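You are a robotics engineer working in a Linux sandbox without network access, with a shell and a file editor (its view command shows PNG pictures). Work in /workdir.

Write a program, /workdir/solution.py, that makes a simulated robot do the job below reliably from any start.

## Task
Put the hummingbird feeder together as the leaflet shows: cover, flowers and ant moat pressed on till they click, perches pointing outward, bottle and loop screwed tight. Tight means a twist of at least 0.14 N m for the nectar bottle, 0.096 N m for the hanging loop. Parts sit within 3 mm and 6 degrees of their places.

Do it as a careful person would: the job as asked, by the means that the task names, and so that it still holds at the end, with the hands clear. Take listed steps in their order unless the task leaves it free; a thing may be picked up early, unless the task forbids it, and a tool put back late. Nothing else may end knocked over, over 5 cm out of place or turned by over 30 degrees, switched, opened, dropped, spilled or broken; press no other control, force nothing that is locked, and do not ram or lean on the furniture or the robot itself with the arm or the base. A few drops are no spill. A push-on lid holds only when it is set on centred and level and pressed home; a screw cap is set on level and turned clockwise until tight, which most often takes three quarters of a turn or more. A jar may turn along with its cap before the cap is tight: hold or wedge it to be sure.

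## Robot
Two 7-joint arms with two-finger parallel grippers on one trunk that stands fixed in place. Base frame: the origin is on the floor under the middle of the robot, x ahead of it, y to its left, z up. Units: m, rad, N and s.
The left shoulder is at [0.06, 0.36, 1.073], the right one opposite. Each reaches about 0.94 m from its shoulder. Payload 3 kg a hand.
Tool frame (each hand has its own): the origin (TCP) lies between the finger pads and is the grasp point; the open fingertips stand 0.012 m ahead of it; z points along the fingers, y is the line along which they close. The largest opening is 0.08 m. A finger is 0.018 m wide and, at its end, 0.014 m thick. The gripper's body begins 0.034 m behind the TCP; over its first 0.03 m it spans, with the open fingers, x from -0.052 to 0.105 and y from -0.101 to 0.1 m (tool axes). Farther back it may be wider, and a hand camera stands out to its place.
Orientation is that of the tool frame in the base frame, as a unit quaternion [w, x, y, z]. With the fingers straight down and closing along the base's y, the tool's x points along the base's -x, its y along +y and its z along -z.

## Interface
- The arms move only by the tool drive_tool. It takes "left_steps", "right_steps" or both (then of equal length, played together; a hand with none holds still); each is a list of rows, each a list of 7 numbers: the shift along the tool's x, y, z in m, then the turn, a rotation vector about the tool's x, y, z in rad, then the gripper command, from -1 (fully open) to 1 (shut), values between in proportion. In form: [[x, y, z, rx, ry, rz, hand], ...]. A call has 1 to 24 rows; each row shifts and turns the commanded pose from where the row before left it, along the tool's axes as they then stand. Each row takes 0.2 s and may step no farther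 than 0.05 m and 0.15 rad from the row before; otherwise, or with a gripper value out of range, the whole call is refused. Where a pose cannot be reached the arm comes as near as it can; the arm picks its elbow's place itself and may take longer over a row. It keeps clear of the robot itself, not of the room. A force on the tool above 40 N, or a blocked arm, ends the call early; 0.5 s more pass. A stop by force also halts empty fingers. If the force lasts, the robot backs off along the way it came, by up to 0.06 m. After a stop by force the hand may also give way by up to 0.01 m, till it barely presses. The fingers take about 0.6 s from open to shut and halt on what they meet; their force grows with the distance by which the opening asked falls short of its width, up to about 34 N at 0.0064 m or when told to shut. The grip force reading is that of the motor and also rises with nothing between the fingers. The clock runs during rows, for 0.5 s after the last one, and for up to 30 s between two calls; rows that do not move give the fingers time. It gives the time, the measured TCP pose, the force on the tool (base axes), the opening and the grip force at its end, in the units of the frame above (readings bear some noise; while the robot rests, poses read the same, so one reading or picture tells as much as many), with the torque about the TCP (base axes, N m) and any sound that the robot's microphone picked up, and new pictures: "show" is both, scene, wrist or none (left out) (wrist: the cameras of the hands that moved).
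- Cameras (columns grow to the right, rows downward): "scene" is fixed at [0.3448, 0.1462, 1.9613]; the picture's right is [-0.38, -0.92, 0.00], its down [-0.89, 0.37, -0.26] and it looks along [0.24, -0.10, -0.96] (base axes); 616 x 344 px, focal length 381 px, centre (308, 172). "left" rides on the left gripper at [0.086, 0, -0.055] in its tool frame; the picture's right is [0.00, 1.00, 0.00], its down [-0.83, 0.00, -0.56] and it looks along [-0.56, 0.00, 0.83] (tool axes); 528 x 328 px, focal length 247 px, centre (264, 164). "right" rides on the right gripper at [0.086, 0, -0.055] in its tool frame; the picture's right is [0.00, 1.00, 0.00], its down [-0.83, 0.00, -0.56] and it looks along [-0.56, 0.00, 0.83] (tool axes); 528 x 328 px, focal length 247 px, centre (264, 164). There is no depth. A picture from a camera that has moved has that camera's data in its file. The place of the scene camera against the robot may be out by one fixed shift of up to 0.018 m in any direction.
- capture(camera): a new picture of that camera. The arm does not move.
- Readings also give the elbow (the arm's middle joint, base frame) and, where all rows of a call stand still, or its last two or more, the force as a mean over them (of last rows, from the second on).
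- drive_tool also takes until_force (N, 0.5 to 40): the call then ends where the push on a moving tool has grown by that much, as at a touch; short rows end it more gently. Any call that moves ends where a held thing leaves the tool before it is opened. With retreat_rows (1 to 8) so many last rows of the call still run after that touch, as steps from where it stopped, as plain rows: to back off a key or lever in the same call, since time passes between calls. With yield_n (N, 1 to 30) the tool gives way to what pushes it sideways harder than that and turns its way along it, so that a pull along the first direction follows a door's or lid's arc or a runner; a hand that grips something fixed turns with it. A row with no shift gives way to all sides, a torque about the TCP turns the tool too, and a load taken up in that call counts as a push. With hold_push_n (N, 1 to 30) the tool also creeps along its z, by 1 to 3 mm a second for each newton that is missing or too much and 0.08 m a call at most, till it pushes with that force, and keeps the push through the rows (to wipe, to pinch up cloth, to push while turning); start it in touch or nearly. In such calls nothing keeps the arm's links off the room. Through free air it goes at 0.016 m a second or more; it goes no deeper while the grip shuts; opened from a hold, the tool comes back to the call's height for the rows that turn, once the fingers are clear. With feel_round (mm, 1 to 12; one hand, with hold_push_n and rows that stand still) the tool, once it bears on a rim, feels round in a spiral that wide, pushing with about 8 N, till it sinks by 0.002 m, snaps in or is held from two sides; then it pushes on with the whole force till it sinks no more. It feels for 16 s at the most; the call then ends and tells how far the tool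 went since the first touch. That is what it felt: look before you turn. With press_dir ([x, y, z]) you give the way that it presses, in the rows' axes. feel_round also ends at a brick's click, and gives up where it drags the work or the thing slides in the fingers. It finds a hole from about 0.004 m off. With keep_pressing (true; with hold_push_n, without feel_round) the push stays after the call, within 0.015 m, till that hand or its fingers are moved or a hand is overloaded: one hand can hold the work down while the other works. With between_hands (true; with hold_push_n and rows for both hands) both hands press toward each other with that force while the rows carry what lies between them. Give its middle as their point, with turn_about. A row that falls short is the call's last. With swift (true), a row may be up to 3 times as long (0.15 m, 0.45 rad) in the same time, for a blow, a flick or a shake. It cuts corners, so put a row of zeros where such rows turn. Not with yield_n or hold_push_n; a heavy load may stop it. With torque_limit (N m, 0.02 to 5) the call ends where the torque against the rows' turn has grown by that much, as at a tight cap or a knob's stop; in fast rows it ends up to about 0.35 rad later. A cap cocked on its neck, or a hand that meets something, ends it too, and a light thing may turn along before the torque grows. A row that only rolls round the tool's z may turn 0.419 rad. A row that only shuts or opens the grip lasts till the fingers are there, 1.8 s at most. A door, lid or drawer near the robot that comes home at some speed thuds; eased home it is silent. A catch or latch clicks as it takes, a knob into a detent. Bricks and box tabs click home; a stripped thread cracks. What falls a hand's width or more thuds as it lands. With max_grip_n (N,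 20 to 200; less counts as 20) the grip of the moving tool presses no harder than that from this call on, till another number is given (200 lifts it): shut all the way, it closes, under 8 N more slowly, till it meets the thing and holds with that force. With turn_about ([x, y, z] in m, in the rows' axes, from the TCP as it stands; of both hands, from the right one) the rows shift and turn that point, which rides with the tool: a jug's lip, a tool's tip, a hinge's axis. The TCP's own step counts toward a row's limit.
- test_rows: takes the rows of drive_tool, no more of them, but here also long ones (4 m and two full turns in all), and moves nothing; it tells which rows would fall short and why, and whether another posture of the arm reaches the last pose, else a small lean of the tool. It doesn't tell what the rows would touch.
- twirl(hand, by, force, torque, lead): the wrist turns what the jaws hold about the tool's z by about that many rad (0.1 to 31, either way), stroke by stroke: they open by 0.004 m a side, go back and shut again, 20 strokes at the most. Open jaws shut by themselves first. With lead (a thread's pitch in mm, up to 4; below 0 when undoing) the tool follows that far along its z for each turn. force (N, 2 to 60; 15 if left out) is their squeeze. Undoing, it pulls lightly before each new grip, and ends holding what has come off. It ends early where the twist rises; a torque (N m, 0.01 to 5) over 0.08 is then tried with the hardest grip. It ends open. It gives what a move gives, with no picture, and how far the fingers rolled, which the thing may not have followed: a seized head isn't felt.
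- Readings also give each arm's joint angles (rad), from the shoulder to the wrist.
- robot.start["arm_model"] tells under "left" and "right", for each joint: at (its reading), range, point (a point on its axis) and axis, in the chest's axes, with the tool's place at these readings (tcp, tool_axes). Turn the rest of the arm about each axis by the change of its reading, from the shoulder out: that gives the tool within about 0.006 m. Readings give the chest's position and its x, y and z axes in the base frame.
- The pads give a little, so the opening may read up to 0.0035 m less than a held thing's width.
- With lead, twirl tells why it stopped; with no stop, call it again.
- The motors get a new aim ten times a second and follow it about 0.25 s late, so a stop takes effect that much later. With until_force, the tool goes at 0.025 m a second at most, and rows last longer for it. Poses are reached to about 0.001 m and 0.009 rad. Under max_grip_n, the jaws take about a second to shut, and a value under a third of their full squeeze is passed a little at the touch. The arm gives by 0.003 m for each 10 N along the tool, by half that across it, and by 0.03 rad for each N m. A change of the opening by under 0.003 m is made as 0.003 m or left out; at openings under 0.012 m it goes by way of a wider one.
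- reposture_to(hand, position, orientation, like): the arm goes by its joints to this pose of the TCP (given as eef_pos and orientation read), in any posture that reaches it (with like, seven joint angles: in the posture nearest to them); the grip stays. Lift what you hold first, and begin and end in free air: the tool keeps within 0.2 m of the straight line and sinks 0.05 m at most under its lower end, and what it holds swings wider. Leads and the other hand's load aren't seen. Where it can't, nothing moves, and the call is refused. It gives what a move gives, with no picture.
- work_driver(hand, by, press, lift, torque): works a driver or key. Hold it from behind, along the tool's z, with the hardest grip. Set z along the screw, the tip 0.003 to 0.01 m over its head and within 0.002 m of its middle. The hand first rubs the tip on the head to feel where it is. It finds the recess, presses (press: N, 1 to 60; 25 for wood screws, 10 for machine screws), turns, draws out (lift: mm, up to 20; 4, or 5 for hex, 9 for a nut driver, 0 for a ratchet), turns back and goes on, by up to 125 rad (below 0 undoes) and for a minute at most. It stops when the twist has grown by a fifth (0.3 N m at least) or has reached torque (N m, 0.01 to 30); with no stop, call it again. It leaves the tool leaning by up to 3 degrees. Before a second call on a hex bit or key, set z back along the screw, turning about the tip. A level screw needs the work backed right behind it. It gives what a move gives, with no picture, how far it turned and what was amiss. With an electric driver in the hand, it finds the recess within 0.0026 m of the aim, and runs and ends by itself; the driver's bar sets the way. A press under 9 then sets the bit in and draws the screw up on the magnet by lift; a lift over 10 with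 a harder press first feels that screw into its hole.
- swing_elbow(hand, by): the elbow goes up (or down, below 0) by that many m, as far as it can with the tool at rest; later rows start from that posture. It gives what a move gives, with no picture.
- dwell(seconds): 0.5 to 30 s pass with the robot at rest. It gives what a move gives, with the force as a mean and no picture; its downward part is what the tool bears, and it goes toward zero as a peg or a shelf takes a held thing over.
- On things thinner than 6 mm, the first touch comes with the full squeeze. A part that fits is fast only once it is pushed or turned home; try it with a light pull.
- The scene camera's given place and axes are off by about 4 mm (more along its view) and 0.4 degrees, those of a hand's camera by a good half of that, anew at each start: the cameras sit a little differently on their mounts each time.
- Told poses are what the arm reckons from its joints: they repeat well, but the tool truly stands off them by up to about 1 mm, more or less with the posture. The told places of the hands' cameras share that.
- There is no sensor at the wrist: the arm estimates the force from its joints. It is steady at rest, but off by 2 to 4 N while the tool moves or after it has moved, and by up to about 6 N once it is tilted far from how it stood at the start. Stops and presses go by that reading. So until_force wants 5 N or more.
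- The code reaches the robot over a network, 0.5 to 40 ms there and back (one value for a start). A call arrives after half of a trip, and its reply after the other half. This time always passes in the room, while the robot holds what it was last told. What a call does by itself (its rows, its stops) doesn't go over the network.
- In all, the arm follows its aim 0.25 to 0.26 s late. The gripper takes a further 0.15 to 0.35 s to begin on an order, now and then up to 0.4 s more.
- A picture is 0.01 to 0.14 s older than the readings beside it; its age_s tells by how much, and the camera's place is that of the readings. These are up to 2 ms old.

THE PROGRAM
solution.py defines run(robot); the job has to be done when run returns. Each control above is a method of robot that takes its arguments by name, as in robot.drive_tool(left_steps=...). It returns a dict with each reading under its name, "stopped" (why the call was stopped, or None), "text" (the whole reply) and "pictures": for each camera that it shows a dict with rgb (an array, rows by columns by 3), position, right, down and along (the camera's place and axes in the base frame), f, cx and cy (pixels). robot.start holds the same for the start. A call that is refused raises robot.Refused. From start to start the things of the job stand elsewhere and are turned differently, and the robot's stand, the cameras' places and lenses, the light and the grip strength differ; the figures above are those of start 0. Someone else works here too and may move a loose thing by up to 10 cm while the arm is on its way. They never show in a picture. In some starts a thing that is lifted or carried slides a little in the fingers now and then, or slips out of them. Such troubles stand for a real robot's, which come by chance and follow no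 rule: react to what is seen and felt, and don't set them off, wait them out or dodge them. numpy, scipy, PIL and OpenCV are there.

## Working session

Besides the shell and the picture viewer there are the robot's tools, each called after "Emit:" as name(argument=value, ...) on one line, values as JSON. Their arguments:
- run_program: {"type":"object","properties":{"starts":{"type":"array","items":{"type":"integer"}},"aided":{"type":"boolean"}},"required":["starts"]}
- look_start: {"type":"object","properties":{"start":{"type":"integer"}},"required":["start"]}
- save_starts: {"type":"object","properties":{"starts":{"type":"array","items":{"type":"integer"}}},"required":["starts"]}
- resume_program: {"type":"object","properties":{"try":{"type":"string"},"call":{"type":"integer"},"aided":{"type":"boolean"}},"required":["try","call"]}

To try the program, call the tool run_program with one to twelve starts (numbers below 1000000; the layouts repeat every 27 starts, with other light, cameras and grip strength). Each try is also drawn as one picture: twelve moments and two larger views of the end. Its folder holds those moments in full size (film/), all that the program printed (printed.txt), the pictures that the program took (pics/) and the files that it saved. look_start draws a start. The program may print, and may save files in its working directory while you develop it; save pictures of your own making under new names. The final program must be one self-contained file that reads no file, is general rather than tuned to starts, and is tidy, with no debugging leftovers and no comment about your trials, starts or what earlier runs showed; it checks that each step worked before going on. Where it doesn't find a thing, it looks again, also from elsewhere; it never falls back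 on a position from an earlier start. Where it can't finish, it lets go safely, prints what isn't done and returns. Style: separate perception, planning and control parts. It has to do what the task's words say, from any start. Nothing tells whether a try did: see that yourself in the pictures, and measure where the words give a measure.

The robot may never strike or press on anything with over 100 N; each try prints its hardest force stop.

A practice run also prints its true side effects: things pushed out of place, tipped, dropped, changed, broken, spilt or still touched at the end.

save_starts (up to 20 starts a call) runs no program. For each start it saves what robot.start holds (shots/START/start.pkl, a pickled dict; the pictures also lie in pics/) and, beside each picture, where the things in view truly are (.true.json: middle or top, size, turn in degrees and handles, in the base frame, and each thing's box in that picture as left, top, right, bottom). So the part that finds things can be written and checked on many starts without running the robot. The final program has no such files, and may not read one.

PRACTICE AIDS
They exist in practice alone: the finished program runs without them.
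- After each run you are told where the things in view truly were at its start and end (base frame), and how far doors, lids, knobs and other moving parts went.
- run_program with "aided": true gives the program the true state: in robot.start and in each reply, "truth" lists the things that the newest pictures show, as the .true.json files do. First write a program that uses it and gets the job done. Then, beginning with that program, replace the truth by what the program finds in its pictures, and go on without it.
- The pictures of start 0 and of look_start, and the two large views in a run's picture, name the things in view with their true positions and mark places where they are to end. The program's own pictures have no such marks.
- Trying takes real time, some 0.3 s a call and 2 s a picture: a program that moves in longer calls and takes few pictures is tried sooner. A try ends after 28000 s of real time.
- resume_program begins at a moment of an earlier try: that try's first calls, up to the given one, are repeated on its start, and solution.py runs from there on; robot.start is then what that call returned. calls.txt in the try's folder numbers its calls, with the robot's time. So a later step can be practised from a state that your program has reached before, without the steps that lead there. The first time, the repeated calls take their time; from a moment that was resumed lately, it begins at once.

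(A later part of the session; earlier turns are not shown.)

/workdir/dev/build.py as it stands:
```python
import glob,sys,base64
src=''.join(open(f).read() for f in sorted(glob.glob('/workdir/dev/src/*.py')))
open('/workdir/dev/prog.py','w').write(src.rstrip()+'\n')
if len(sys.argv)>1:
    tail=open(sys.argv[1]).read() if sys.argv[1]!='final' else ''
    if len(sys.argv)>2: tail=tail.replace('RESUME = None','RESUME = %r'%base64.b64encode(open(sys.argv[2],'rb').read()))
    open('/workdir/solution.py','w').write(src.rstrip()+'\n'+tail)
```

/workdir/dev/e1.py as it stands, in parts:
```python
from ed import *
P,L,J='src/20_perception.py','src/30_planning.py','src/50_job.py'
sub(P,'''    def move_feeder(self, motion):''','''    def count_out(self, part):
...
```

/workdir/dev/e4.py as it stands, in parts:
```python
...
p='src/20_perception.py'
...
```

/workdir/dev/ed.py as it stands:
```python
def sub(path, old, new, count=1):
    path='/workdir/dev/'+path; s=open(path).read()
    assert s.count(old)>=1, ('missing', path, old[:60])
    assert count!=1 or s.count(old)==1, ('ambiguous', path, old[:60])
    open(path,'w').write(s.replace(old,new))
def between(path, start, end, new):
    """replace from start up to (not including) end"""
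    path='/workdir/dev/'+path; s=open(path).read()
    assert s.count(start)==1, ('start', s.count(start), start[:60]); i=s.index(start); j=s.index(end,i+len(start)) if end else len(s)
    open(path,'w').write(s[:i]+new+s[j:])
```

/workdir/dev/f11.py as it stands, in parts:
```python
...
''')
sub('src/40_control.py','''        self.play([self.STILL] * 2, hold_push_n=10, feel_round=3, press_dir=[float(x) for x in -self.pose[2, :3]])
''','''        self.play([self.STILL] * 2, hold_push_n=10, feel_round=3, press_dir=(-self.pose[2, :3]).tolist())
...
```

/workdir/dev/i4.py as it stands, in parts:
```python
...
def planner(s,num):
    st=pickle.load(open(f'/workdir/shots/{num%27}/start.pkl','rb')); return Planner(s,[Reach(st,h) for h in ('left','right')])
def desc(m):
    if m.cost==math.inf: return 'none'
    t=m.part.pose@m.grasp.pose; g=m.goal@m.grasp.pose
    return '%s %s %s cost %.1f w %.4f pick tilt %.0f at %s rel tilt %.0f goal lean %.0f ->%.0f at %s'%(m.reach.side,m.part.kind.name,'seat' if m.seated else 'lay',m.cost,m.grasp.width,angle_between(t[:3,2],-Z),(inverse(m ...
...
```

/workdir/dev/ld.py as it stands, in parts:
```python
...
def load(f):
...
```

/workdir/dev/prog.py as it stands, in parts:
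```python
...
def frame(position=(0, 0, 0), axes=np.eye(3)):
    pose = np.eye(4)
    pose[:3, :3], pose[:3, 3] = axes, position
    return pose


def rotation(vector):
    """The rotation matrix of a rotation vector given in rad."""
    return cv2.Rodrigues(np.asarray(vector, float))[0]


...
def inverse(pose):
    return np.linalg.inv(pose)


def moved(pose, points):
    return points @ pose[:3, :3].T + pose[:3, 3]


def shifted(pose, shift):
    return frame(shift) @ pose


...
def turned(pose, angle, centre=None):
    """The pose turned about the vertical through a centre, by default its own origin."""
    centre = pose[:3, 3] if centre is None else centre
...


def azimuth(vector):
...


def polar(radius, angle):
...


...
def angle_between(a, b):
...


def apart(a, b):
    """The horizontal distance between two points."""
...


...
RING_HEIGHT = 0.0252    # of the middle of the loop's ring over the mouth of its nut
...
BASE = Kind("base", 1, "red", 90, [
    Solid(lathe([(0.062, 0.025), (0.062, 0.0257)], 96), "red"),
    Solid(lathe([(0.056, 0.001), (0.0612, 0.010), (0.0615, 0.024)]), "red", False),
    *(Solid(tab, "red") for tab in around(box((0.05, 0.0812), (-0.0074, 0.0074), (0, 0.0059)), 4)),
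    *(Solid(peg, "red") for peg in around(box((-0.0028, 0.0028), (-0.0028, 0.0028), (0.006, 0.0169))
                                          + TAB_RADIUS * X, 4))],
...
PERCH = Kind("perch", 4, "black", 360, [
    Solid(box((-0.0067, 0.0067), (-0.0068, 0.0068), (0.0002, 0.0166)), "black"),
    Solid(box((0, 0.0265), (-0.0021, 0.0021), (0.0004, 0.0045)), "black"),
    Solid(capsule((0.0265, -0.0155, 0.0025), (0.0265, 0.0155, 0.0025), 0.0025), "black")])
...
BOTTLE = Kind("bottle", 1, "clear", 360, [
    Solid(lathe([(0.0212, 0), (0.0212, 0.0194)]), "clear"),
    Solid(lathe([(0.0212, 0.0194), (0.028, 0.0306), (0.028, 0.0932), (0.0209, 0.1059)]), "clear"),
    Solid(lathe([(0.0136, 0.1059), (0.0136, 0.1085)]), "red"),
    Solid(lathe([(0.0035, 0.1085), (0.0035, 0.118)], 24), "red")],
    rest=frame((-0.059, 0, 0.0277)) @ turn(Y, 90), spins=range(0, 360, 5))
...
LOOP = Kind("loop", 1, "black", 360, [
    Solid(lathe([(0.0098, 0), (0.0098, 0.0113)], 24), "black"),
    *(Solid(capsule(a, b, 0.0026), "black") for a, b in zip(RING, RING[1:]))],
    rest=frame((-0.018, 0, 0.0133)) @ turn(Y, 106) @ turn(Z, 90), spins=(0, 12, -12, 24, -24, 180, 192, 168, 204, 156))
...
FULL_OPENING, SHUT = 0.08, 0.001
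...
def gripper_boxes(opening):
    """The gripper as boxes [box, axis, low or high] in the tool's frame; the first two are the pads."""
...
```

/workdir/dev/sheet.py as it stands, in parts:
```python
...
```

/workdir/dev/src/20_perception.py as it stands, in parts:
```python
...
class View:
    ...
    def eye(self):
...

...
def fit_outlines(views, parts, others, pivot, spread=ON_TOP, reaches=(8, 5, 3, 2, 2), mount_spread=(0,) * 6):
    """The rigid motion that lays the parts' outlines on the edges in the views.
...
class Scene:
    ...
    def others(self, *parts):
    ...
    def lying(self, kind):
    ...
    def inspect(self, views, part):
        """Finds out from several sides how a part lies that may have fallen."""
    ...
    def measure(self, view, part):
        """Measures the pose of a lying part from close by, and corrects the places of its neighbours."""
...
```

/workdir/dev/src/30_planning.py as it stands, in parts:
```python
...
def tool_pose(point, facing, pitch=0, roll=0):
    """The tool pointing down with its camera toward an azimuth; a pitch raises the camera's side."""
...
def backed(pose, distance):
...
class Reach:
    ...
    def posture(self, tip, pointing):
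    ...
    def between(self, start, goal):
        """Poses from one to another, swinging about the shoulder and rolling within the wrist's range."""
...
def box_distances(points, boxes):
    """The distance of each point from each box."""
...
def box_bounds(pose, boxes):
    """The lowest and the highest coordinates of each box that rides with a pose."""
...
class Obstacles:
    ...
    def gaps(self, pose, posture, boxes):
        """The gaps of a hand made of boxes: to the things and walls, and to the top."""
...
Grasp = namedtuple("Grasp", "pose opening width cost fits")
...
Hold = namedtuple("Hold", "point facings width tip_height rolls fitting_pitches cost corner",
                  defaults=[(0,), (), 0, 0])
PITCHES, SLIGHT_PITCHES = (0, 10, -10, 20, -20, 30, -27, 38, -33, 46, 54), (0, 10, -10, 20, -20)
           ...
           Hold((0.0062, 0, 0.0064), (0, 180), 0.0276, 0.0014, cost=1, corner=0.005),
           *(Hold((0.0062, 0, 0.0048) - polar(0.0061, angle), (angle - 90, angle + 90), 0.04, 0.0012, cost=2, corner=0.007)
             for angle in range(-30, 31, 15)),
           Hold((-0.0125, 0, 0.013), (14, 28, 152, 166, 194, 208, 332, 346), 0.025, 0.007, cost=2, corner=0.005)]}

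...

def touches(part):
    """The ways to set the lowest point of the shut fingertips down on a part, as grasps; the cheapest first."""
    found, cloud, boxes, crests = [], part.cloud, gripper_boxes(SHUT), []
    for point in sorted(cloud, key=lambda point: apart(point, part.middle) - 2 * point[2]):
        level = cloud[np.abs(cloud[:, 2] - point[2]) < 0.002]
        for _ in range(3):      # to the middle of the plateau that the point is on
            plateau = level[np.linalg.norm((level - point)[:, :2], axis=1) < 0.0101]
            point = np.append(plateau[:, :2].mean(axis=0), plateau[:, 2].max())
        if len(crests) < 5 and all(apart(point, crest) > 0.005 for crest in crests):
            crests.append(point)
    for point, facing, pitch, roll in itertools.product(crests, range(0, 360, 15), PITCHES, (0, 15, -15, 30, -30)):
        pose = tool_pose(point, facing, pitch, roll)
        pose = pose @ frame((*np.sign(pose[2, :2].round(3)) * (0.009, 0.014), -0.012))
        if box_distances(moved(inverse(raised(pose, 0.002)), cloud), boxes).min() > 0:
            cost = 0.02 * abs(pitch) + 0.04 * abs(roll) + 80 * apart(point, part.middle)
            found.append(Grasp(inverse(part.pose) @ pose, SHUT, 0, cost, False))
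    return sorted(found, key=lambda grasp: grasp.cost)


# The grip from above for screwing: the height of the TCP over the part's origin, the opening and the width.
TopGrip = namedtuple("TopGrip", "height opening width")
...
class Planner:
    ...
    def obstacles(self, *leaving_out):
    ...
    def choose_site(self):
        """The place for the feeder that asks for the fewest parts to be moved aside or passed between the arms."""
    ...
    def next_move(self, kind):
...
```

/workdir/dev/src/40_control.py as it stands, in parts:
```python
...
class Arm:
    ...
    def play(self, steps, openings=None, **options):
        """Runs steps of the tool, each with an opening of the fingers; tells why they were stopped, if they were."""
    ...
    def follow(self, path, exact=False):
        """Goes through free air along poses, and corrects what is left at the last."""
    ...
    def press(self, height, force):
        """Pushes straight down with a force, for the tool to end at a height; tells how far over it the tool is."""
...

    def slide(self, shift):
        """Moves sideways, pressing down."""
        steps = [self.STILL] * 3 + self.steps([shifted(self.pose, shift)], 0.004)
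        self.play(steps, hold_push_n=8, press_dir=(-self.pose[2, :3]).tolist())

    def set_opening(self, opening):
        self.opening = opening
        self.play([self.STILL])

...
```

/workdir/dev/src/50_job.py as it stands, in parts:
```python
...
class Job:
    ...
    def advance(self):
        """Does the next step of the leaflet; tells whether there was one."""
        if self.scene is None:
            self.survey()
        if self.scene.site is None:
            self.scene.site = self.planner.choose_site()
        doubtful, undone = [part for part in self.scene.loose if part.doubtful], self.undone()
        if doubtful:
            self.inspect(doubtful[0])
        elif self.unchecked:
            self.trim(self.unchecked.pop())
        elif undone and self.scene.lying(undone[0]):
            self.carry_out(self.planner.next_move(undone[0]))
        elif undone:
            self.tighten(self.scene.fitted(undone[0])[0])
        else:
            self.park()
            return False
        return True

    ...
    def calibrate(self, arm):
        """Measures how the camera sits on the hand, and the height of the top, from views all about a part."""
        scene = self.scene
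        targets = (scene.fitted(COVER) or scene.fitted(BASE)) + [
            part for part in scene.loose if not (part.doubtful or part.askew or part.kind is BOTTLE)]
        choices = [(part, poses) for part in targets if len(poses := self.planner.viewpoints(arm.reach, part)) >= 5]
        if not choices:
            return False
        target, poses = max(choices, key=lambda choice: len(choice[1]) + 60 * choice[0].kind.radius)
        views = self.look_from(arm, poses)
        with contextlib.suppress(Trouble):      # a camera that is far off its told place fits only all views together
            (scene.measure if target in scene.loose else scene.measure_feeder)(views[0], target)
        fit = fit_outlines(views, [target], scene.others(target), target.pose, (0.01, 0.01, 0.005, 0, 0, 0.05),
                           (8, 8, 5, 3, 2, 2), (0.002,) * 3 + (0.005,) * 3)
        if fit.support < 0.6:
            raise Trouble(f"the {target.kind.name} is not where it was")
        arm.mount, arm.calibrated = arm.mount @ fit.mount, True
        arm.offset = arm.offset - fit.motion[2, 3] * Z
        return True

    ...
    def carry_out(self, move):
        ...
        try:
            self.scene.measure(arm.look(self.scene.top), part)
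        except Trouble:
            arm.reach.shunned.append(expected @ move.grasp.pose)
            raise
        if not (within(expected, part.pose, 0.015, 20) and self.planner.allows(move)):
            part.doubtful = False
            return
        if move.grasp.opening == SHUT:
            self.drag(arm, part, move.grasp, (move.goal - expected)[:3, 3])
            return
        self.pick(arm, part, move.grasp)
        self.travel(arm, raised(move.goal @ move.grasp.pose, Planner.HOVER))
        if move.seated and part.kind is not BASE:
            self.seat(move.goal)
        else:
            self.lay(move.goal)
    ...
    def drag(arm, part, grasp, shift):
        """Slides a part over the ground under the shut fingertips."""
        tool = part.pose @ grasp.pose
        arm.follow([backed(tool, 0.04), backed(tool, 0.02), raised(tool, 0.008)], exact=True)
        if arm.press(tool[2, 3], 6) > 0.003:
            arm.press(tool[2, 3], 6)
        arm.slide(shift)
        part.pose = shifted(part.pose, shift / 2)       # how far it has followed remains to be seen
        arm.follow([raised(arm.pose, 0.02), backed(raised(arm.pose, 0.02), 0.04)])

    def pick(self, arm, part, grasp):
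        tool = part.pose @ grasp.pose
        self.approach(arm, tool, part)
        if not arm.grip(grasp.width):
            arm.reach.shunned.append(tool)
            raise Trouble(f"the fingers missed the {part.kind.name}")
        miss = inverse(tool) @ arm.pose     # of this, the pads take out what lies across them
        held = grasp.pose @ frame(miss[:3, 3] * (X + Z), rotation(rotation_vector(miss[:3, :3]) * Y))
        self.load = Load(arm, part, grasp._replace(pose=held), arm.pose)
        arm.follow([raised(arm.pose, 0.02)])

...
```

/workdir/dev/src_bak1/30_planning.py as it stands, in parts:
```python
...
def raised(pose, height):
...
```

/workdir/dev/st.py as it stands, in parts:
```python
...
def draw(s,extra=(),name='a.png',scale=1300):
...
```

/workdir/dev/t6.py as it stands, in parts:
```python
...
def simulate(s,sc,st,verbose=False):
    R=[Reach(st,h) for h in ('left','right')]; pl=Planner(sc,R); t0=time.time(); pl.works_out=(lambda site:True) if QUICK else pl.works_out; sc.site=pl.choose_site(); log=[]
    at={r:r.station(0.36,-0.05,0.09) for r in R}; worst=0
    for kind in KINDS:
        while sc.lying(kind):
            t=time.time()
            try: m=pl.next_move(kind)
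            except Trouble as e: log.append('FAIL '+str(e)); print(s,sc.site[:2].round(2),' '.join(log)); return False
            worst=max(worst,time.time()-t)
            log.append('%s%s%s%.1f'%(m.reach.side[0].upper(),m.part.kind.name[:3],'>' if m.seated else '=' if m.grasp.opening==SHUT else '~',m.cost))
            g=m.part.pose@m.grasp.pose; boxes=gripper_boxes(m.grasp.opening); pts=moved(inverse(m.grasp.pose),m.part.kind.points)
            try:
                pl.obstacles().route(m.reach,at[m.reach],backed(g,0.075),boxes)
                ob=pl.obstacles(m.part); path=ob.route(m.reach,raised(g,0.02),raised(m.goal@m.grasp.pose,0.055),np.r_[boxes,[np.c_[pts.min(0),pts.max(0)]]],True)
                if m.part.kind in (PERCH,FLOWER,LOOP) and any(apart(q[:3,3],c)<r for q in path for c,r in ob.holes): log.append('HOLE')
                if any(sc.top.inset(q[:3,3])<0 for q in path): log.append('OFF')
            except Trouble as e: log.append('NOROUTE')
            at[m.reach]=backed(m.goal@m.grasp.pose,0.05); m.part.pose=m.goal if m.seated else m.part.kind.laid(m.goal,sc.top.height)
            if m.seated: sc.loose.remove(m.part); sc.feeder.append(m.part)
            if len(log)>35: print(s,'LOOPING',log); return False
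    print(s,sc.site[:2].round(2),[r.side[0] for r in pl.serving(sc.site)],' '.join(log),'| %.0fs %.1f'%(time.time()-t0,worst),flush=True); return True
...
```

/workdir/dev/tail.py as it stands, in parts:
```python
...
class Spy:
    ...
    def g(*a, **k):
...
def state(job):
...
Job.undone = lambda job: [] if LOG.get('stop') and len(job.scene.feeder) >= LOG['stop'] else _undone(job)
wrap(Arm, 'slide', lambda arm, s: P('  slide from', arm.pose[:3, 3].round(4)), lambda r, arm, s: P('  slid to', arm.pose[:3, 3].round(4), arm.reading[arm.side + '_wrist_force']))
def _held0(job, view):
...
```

View /workdir/dev/a.png

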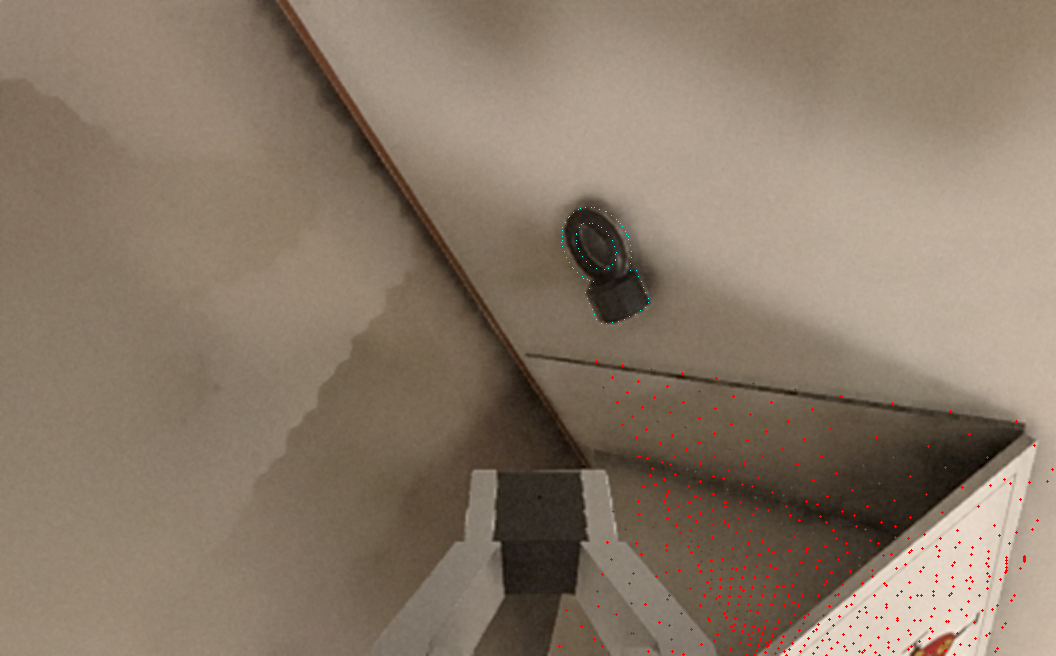

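```bash
cd /workdir/dev; cat > e2.py <<'E'
from ed import *
P,L,C,J='src/20_perception.py','src/30_planning.py','src/40_control.py','src/50_job.py'
sub(L,'''           *(Hold((0.0062, 0, 0.0048) - polar(0.0061, angle), (angle - 90, angle + 90), 0.04, 0.0012, cost=2, corner=0.007)
             for angle in range(-30, 31, 15)),
''','')
between(L,"def touches(part):","# The grip from above for screwing",'''def crests(part):
    """The middles of some high, level places of a part."""
    found, cloud, middle = [], part.cloud, part.middle
    for point in sorted(cloud, key=lambda point: apart(point, middle) - 2 * point[2]):
        level = cloud[np.abs(cloud[:, 2] - point[2]) < 0.002]
        for _ in range(3):
            plateau = level[np.linalg.norm((level - point)[:, :2], axis=1) < 0.0101]
            point = np.append(plateau[:, :2].mean(axis=0), plateau[:, 2].max())
        if len(found) < 4 and all(apart(point, crest) > 0.005 for crest in found):
            found.append(point)
    return found


def touches(part):
    """The ways to set a fingertip down on a part, or into the loop's ring, as grasps of no width; the cheapest first."""
    found, cloud, hooked = [], part.cloud, part.kind is LOOP and not part.askew
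    points = [moved(part.pose, RING_HEIGHT * Z) - 0.0015 * Z] if hooked else crests(part)
    tips = [(FULL_OPENING, side * 0.047, 0) for side in (1, -1)]        # opening, place across the tool, roll
    tips += [(SHUT, 0.014 * np.sign(roll), roll) for roll in (0, 15, -15, 30, -30) if not hooked]
    for point, (opening, across, roll), facing, pitch in itertools.product(points, tips, range(0, 360, 15), PITCHES):
        pose = tool_pose(point, facing, pitch, roll) @ frame((0.009 * np.sign(pitch), -across, -0.012))
        if box_distances(moved(inverse(raised(pose, 0.002)), cloud), gripper_boxes(opening)).min() > 0:
            cost = 0.02 * abs(abs(pitch) - 30 * hooked) + 0.04 * abs(roll) + 80 * apart(point, part.middle) + 10 * opening
            found.append(Grasp(inverse(part.pose) @ pose, opening, 0, cost, False))
    return sorted(found, key=lambda grasp: grasp.cost)


''')
sub(J,"if move.grasp.opening == SHUT:","if move.grasp.width == 0:")
between(J,'''        """Slides a part over the ground under the shut''',"    def pick(self",'''        """Slides a part over the ground with a fingertip that presses on it or is hooked into it."""
        tool = part.pose @ grasp.pose
        arm.follow([backed(raised(tool, 0.015), 0.03), raised(tool, 0.015)], exact=True)
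        if arm.press(tool[2, 3], 6) > 0.003:
            arm.press(tool[2, 3], 6)
        arm.slide(shift, pressing=arm.pose[2, 3] > tool[2, 3] - 0.002)
        part.pose = shifted(part.pose, shift / 2)       # how far it has followed remains to be seen
        arm.follow([raised(arm.pose, 0.02), backed(raised(arm.pose, 0.02), 0.04)])

''')
between(C,"    def slide(self, shift):","    def set_opening",'''    def slide(self, shift, pressing):
        """Moves slowly sideways, pressing down or not."""
        steps = self.steps([shifted(self.pose, shift)], 0.004)
        if pressing:
            self.play([self.STILL] * 3 + steps, hold_push_n=8, press_dir=(-self.pose[2, :3]).tolist())
        else:
            self.play(steps, until_force=12)

''')
sub('tail.py',"lambda arm, s: P('  slide from', arm.pose[:3, 3].round(4)), lambda r, arm, s:","lambda arm, s, pressing: P('  slide from', arm.pose[:3, 3].round(4), pressing), lambda r, arm, s, pressing:")
sub('t6.py',"m.grasp.opening==SHUT","m.grasp.width==0")
E
python e2.py && python build.py && cat > f7.py <<'E'
from a2 import *
from i4 import desc
for run,n,kind in (('041_start17',633,LOOP),('041_start17',34,BASE),('041_start5',813,LOOP),('035_start10',374,PERCH)):
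    s,pl=state(run,n); t0=time.time()
    try:
        m=pl.next_move(kind); t=m.part.pose@m.grasp.pose; print(run,n,desc(m),'facing %.0f'%azimuth(t[:3,0]),'open',m.grasp.opening,'from',m.part.pose[:3,3].round(3),'%.1fs'%(time.time()-t0))
        print('  lowest tip %.4f'%(box_bounds(t,gripper_boxes(m.grasp.opening))[0][:2,2].min()-s.top.height))
    except Trouble as e: print(run,n,e)
    if kind is PERCH:
        T=touches(s.lying(PERCH)[0]); print([ (round(box_bounds(s.lying(PERCH)[0].pose@g.pose,gripper_boxes(g.opening))[0][:2,2].min()-s.top.height,4)) for g in T[::len(T)//20]])
E
OMP_NUM_THREADS=1 python f7.py
```

```text
041_start17 633 no arm can get the loop to its place
041_start17 34 right loop lay cost 6.7 w 0.0250 pick tilt 54 at [ 0.0017  0.0089 -0.0002] rel tilt 54 goal lean 0 ->3 at [ 0.817 -0.24   0.897] facing 42 open 0.04 from [ 0.936 -0.194  0.897] 0.6s
  lowest tip 0.0075
041_start5 813 no arm can get the loop to its place
035_start10 374 right perch lay cost 3.0 w 0.0000 pick tilt 33 at [ 0.0001 -0.0038  0.0295] rel tilt 33 goal lean 0 ->0 at [ 0.821 -0.131  0.886] facing -105 open 0.001 from [ 0.851 -0.079  0.886] 3.9s
  lowest tip 0.0145
[np.float64(0.005), np.float64(0.0166), np.float64(0.0145), np.float64(0.005), np.float64(0.0165), np.float64(0.005), np.float64(0.0166), np.float64(0.0144), np.float64(0.0165), np.float64(0.0165), np.float64(0.0144), np.float64(0.0166), np.float64(0.0144), np.float64(0.0142), np.float64(0.0165), np.float64(0.0163), np.float64(0.0166), np.float64(0.0142), np.float64(0.0166), np.float64(0.0142), np.float64(0.0142)]
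```

```bash
cd /workdir/dev; cat > f8.py <<'E'
from a2 import *
from i4 import desc
s,pl=state('041_start17',633); p=s.lying(LOOP)[0]; r=pl.reaches[1]; ob=pl.obstacles(p); T=touches(p); print(len(T))
for g in T:
    tool=p.pose@g.pose; f=azimuth(tool[:3,2]); t=angle_between(tool[:3,2],-Z)
    if -20<f<50 and t>28 and tool[1,3]<-0.19:
        poses=[tool, raised(tool, 0.02), *(backed(tool, d) for d in (0.015, 0.04, 0.075))]
        ps=[r.posture(q[:3,3],q[:3,2]) for q in poses]
        print('f %.0f fx %.0f t %.0f'%(f,azimuth(tool[:3,0]),t),tool[:3,3].round(3),'st %.3f'%max(q.stretch for q in ps),'roll %.0f'%r.roll(tool),np.round([1e3*min(ob.gaps(q,po,gripper_boxes(g.opening))) for q,po in zip(poses,ps)],1))
E
OMP_NUM_THREADS=1 python f8.py
```

```text
209
f -0 fx -0 t 30 [ 0.944 -0.236  0.904] st 0.715 roll 168 [-17.3 -13.  -19.  -12.    9.8]
f 15 fx 15 t 30 [ 0.956 -0.234  0.904] st 0.727 roll 190 [-20.5 -20.9 -27.5 -29.6 -10.6]
f -15 fx -15 t 30 [ 0.932 -0.235  0.904] st 0.709 roll 144 [-4.5 -6.  -6.  -6.  -6. ]
f -15 fx 165 t 33 [ 0.931 -0.235  0.904] st 0.703 roll -40 [-5.1 -6.  -6.  -6.  -6. ]
f -0 fx 180 t 33 [ 0.943 -0.236  0.904] st 0.708 roll -14 [-21.5 -19.9 -25.3 -20.4   1.7]
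f 15 fx -165 t 33 [ 0.956 -0.234  0.904] st 0.720 roll 11 [-26.5 -27.  -31.7 -38.7 -22.7]
f 30 fx -150 t 33 [ 0.967 -0.229  0.904] st 0.737 roll 32 [-23.9 -21.8 -29.2 -42.8 -32. ]
f -0 fx 0 t 38 [ 0.942 -0.236  0.904] st 0.698 roll 162 [-28.  -29.1 -32.7 -32.9 -11.4]
f 15 fx 15 t 38 [ 0.954 -0.234  0.904] st 0.710 roll 194 [-34.2 -31.5 -37.7 -39.  -33.6]
f 30 fx 30 t 38 [ 0.966 -0.23   0.904] st 0.727 roll 216 [-32.4 -32.6 -41.  -45.4 -49.3]
f -15 fx -15 t 38 [ 0.93  -0.234  0.904] st 0.695 roll 132 [-6. -6. -6. -6. -6.]
f -0 fx 0 t 46 [ 0.94  -0.236  0.904] st 0.690 roll 144 [-38.  -40.  -42.7 -29.5 -24.2]
f 15 fx 15 t 46 [ 0.952 -0.235  0.904] st 0.699 roll 205 [-23.  -26.  -17.    3.8  21. ]
f 30 fx 30 t 46 [ 0.964 -0.231  0.904] st 0.716 roll -130 [-27.9 -28.4 -27.7 -23.8 -13.7]
f -0 fx 0 t 54 [ 0.938 -0.236  0.903] st 0.737 roll 61 [-49.6 -46.2 -46.9 -35.3  -2. ]
f 15 fx 15 t 54 [ 0.95  -0.235  0.903] st 0.738 roll -82 [-1.2 15.4  7.6 15.1 13.6]
f 30 fx 30 t 54 [ 0.962 -0.232  0.903] st 0.716 roll -102 [-2.9 -4.  -4.  -4.  -4. ]
f 45 fx 45 t 54 [ 0.973 -0.225  0.903] st 0.730 roll -107 [-35.7 -35.8 -46.3 -47.3 -52.4]
```

```bash
cd /workdir/dev; cat > f9.py <<'E'
from a2 import *
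from i4 import desc
s1,_=state('041_start17',633)
for da in range(0,360,45):
    s,pl=state('041_start17',34); p=s.lying(LOOP)[0]; q=s1.lying(LOOP)[0]; p.pose=turned(q.pose,da,q.spot)
    t0=time.time(); m=pl.next_move(BASE); t=m.part.pose@m.grasp.pose; print(da,desc(m),'facing %.0f'%azimuth(t[:3,0]),'open',m.grasp.opening,'from',m.part.pose[:3,3].round(3),'%.1fs'%(time.time()-t0))
draw(s)
E
OMP_NUM_THREADS=1 python f9.py; cat rs.py
```

```text
0 right loop lay cost 2.9 w 0.0000 pick tilt 38 at [-0.0114  0.0255  0.0653] rel tilt 38 goal lean 0 ->3 at [ 0.901 -0.201  0.897] facing 0 open 0.08 from [ 0.937 -0.165  0.897] 0.7s
45 right loop lay cost 4.1 w 0.0000 pick tilt 46 at [-0.0035 -0.0001 -0.0236] rel tilt 46 goal lean 0 ->3 at [ 0.87  -0.187  0.897] facing 60 open 0.08 from [ 0.928 -0.172  0.897] 0.4s
90 right base seat cost 0.0 w 0.0025 pick tilt 0 at [0.0527 0.0304 0.0275] rel tilt 0 goal lean 0 ->0 at [ 0.724 -0.389  0.884] facing -77 open 0.017499999999999998 from [ 0.738 -0.365  0.884] 0.8s
135 right loop lay cost 5.8 w 0.0250 pick tilt 54 at [ 0.0009  0.0088 -0.0005] rel tilt 54 goal lean 0 ->3 at [ 0.787 -0.225  0.897] facing 45 open 0.04 from [ 0.933 -0.192  0.897] 0.3s
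180 right base seat cost 0.0 w 0.0025 pick tilt 0 at [0.0527 0.0304 0.0275] rel tilt 0 goal lean 0 ->0 at [ 0.724 -0.389  0.884] facing -77 open 0.017499999999999998 from [ 0.738 -0.365  0.884] 0.8s
225 right base seat cost 0.0 w 0.0025 pick tilt 0 at [0.0527 0.0304 0.0275] rel tilt 0 goal lean 0 ->0 at [ 0.724 -0.389  0.884] facing -77 open 0.017499999999999998 from [ 0.738 -0.365  0.884] 0.8s
270 right loop lay cost 2.8 w 0.0000 pick tilt 46 at [-0.0204  0.0245  0.0623] rel tilt 46 goal lean 0 ->3 at [ 0.896 -0.192  0.897] facing 75 open 0.08 from [ 0.954 -0.176  0.897] 0.5s
315 right base seat cost 0.0 w 0.0025 pick tilt 0 at [0.0527 0.0304 0.0275] rel tilt 0 goal lean 0 ->0 at [ 0.724 -0.389  0.884] facing -77 open 0.017499999999999998 from [ 0.738 -0.365  0.884] 0.8s
"""usage: rs.py RUN STATE key=value... builds solution.py to resume with a changed state"""
import sys,pickle,os
d=pickle.load(open(f'/workdir/runs/{sys.argv[1]}/s{int(sys.argv[2]):04d}.pkl','rb'))
for kv in sys.argv[3:]:
    k,v=kv.split('=',1); d[k]=eval(v)
pickle.dump(d,open('/workdir/dev/resume.pkl','wb')); os.system('cd /workdir/dev; python build.py tail.py resume.pkl'); print('active',d['active'],'feeder',len(d['feeder']))
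```

```bash
cd /workdir/dev; cat > e3.py <<'E'
from ed import *
P,L,C,J='src/20_perception.py','src/30_planning.py','src/40_control.py','src/50_job.py'
sub(L,"for point, (opening, across, roll), facing, pitch in itertools.product(points, tips, range(0, 360, 15), PITCHES):",
 "facings = range(0, 360, 4 if hooked else 15)\n    for point, (opening, across, roll), facing, pitch in itertools.product(points, tips, facings, PITCHES):")
sub(J,'''            self.scene.site = self.planner.choose_site()
''','''            self.scene.site = self.planner.choose_site()
            for loop in self.scene.lying(LOOP):     # from afar it is hard to tell which way it lies
                loop.doubtful = all(apart(loop.middle, arm.reach.shoulder) > 0.8 for arm in self.arms.values())
''')
E
python e3.py; python build.py; sed -i 's/range(0,360,45)/range(0,360,30)/' f9.py; OMP_NUM_THREADS=1 python f9.py | cut -c1-200
```

```text
0 right loop lay cost 3.4 w 0.0000 pick tilt 38 at [-0.0145  0.0253  0.0644] rel tilt 38 goal lean 0 ->3 at [ 0.885 -0.195  0.897] facing -4 open 0.08 from [ 0.937 -0.165  0.897] 1.4s
30 right loop lay cost 3.8 w 0.0000 pick tilt 46 at [-0.0215  0.0013 -0.0187] rel tilt 46 goal lean 0 ->3 at [ 0.872 -0.184  0.897] facing 68 open 0.08 from [ 0.93  -0.169  0.897] 1.0s
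60 right base seat cost 0.0 w 0.0025 pick tilt 0 at [0.0527 0.0304 0.0275] rel tilt 0 goal lean 0 ->0 at [ 0.724 -0.389  0.884] facing -77 open 0.017499999999999998 from [ 0.738 -0.365  0.884] 1.4s
90 right loop lay cost 4.3 w 0.0000 pick tilt 38 at [-0.0463  0.0107  0.0136] rel tilt 38 goal lean 0 ->3 at [ 0.883 -0.208  0.897] facing 4 open 0.08 from [ 0.926 -0.183  0.897] 1.0s
120 right base seat cost 0.0 w 0.0025 pick tilt 0 at [0.0527 0.0304 0.0275] rel tilt 0 goal lean 0 ->0 at [ 0.724 -0.389  0.884] facing -77 open 0.017499999999999998 from [ 0.738 -0.365  0.884] 1.4s
150 right loop lay cost 5.8 w 0.0250 pick tilt 54 at [ 0.0017  0.0089 -0.0002] rel tilt 54 goal lean 0 ->3 at [ 0.817 -0.24   0.897] facing 46 open 0.04 from [ 0.936 -0.193  0.897] 0.4s
180 right base seat cost 0.0 w 0.0025 pick tilt 0 at [0.0527 0.0304 0.0275] rel tilt 0 goal lean 0 ->0 at [ 0.724 -0.389  0.884] facing -77 open 0.017499999999999998 from [ 0.738 -0.365  0.884] 1.3s
210 right base seat cost 0.0 w 0.0025 pick tilt 0 at [0.0527 0.0304 0.0275] rel tilt 0 goal lean 0 ->0 at [ 0.724 -0.389  0.884] facing -77 open 0.017499999999999998 from [ 0.738 -0.365  0.884] 1.4s
240 right loop lay cost 3.6 w 0.0000 pick tilt 46 at [0.0043 0.0257 0.0666] rel tilt 46 goal lean 0 ->3 at [ 0.896 -0.199  0.897] facing 76 open 0.08 from [ 0.954 -0.183  0.897] 0.9s
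270 right loop lay cost 2.7 w 0.0000 pick tilt 46 at [-0.0197  0.0246  0.0626] rel tilt 46 goal lean 0 ->3 at [ 0.896 -0.192  0.897] facing 76 open 0.08 from [ 0.954 -0.176  0.897] 0.9s
300 right base seat cost 0.0 w 0.0025 pick tilt 0 at [0.0527 0.0304 0.0275] rel tilt 0 goal lean 0 ->0 at [ 0.724 -0.389  0.884] facing -77 open 0.017499999999999998 from [ 0.738 -0.365  0.884] 1.2s
330 right loop lay cost 3.7 w 0.0000 pick tilt 30 at [0.0086 0.0256 0.066 ] rel tilt 30 goal lean 0 ->3 at [ 0.886 -0.181  0.897] facing -8 open 0.08 from [ 0.944 -0.166  0.897] 0.9s
```

```bash
cd /workdir/dev; cat > f10.py <<'E'
from ld import *
import contextlib
rng=np.random.default_rng(0)
for run,n in (('041_start10',208),('041_start10',271),('041_start17',346),('041_start17',428),('041_start17',657),('041_start21',138),('041_start25',307),('041_start24',66),('041_start19',743)):
    out=[]
    for trial in range(4):
        o,t=load(f'/workdir/runs/{run}/d{n:04d}_inspect.pkl'); s,p,*vs=o; s.inspect(vs,p)
        M=frame(rng.normal(0,0.002,3),rotation(rng.normal(0,0.004,3))); dz=rng.normal(0,0.002)
        if trial==0: M,dz=np.eye(4),0
        true=[v.camera for v in vs]
        for v in vs: v.camera=raised(v.camera@M,dz)
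        p.pose=shifted(p.pose,(0.003,-0.003,0))
        with contextlib.suppress(Trouble): s.measure(vs[0],p)
        fit=fit_outlines(vs,[p],s.others(p),p.pose if p.kind is not LOOP else p.footing,(0.01,0.01,0.005,0,0,0.05),(8,8,5,3,2,2),(0.002,)*3+(0.005,)*3)
        # error of a point 13 cm ahead on the line of sight, and of the height
        R=M@fit.mount; e=moved(R,np.array([0,0,0.15]))-(0,0,0.15)
        out.append('%.2f e%s dz%.1f'%(fit.support,(e*1e3).round(1),(dz-fit.motion[2,3])*1e3))
    print(p.kind.name,len(vs),' | '.join(out))
E
OMP_NUM_THREADS=1 python f10.py
```

```text
perch 4 0.94 e[-0.2 -0.1  0.2] dz0.7 | 0.94 e[-0.1 -0.  -0.6] dz0.3 | 0.94 e[-0.2 -0.3  0.2] dz1.0 | 0.94 e[-0.1 -0.1  0.2] dz0.6
perch 6 0.97 e[ 0.5 -0.3 -1. ] dz-1.0 | 0.97 e[ 0.4 -0.4 -1. ] dz-0.9 | 0.97 e[ 0.5 -0.2 -0.8] dz-1.0 | 0.97 e[ 0.5 -0.3 -1.7] dz-1.0
flower 5 0.93 e[ 0.2  0.1 -1.2] dz-0.8 | 0.94 e[-0.1  0.3 -1.5] dz-0.8 | 0.94 e[-0.1  0.4 -0. ] dz-1.3 | 0.94 e[0.3 0.1 1.3] dz-0.7
flower 4 0.95 e[ 0.2  0.3 -1.6] dz-1.2 | 0.95 e[ 0.2  0.3 -2.4] dz-1.2 | 0.95 e[ 0.1  0.1 -0.9] dz-0.8 | 0.93 e[ 0.1 -0.2 -0.7] dz-0.6
loop 5 0.52 e[-0.4 -1.7 -2.5] dz1.4 | 0.50 e[ 0.  -1.4 -1.8] dz0.9 | 0.52 e[-0.4 -1.6 -3.6] dz1.0 | 0.51 e[-0.5 -1.8 -0.9] dz1.9
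perch 4 0.96 e[ 0.2 -0.5  1.2] dz1.4 | 0.97 e[ 0.2 -0.7  1.9] dz1.7 | 0.97 e[ 0.3 -0.7  1.5] dz1.5 | 0.97 e[ 0.2 -0.4  1. ] dz1.3
flower 4 0.92 e[ 0.2 -0.1 -0.3] dz-0.5 | 0.92 e[ 0.2 -1.5  1.5] dz1.5 | 0.91 e[ 0.3 -0.2 -0.8] dz-0.2 | 0.91 e[ 0.1 -1.9 -1.3] dz2.5
perch 4 0.94 e[-0. -0. -0.] dz-1.2 | 0.94 e[ 0.1  0.  -0.6] dz-1.3 | 0.94 e[-0.   0.4 -0.9] dz-1.7 | 0.95 e[ 0.  -0.6  2.4] dz-0.1
loop 4 0.61 e[-0.   0.1  1.3] dz-0.5 | 0.63 e[0.  0.  2.8] dz-0.4 | 0.59 e[-0.3 -0.9  3.4] dz1.6 | 0.63 e[ 0.1 -1.   5. ] dz2.2
```

```bash
cd /workdir/dev; python - <<'E'
from ed import *
sub('src/50_job.py',"not (part.doubtful or part.askew or part.kind is BOTTLE)]","not (part.doubtful or part.askew or part.kind in (BOTTLE, LOOP))]")
E
python build.py; python build.py tail.py; cp -r src src_bak5
```

```text
(no output)
```

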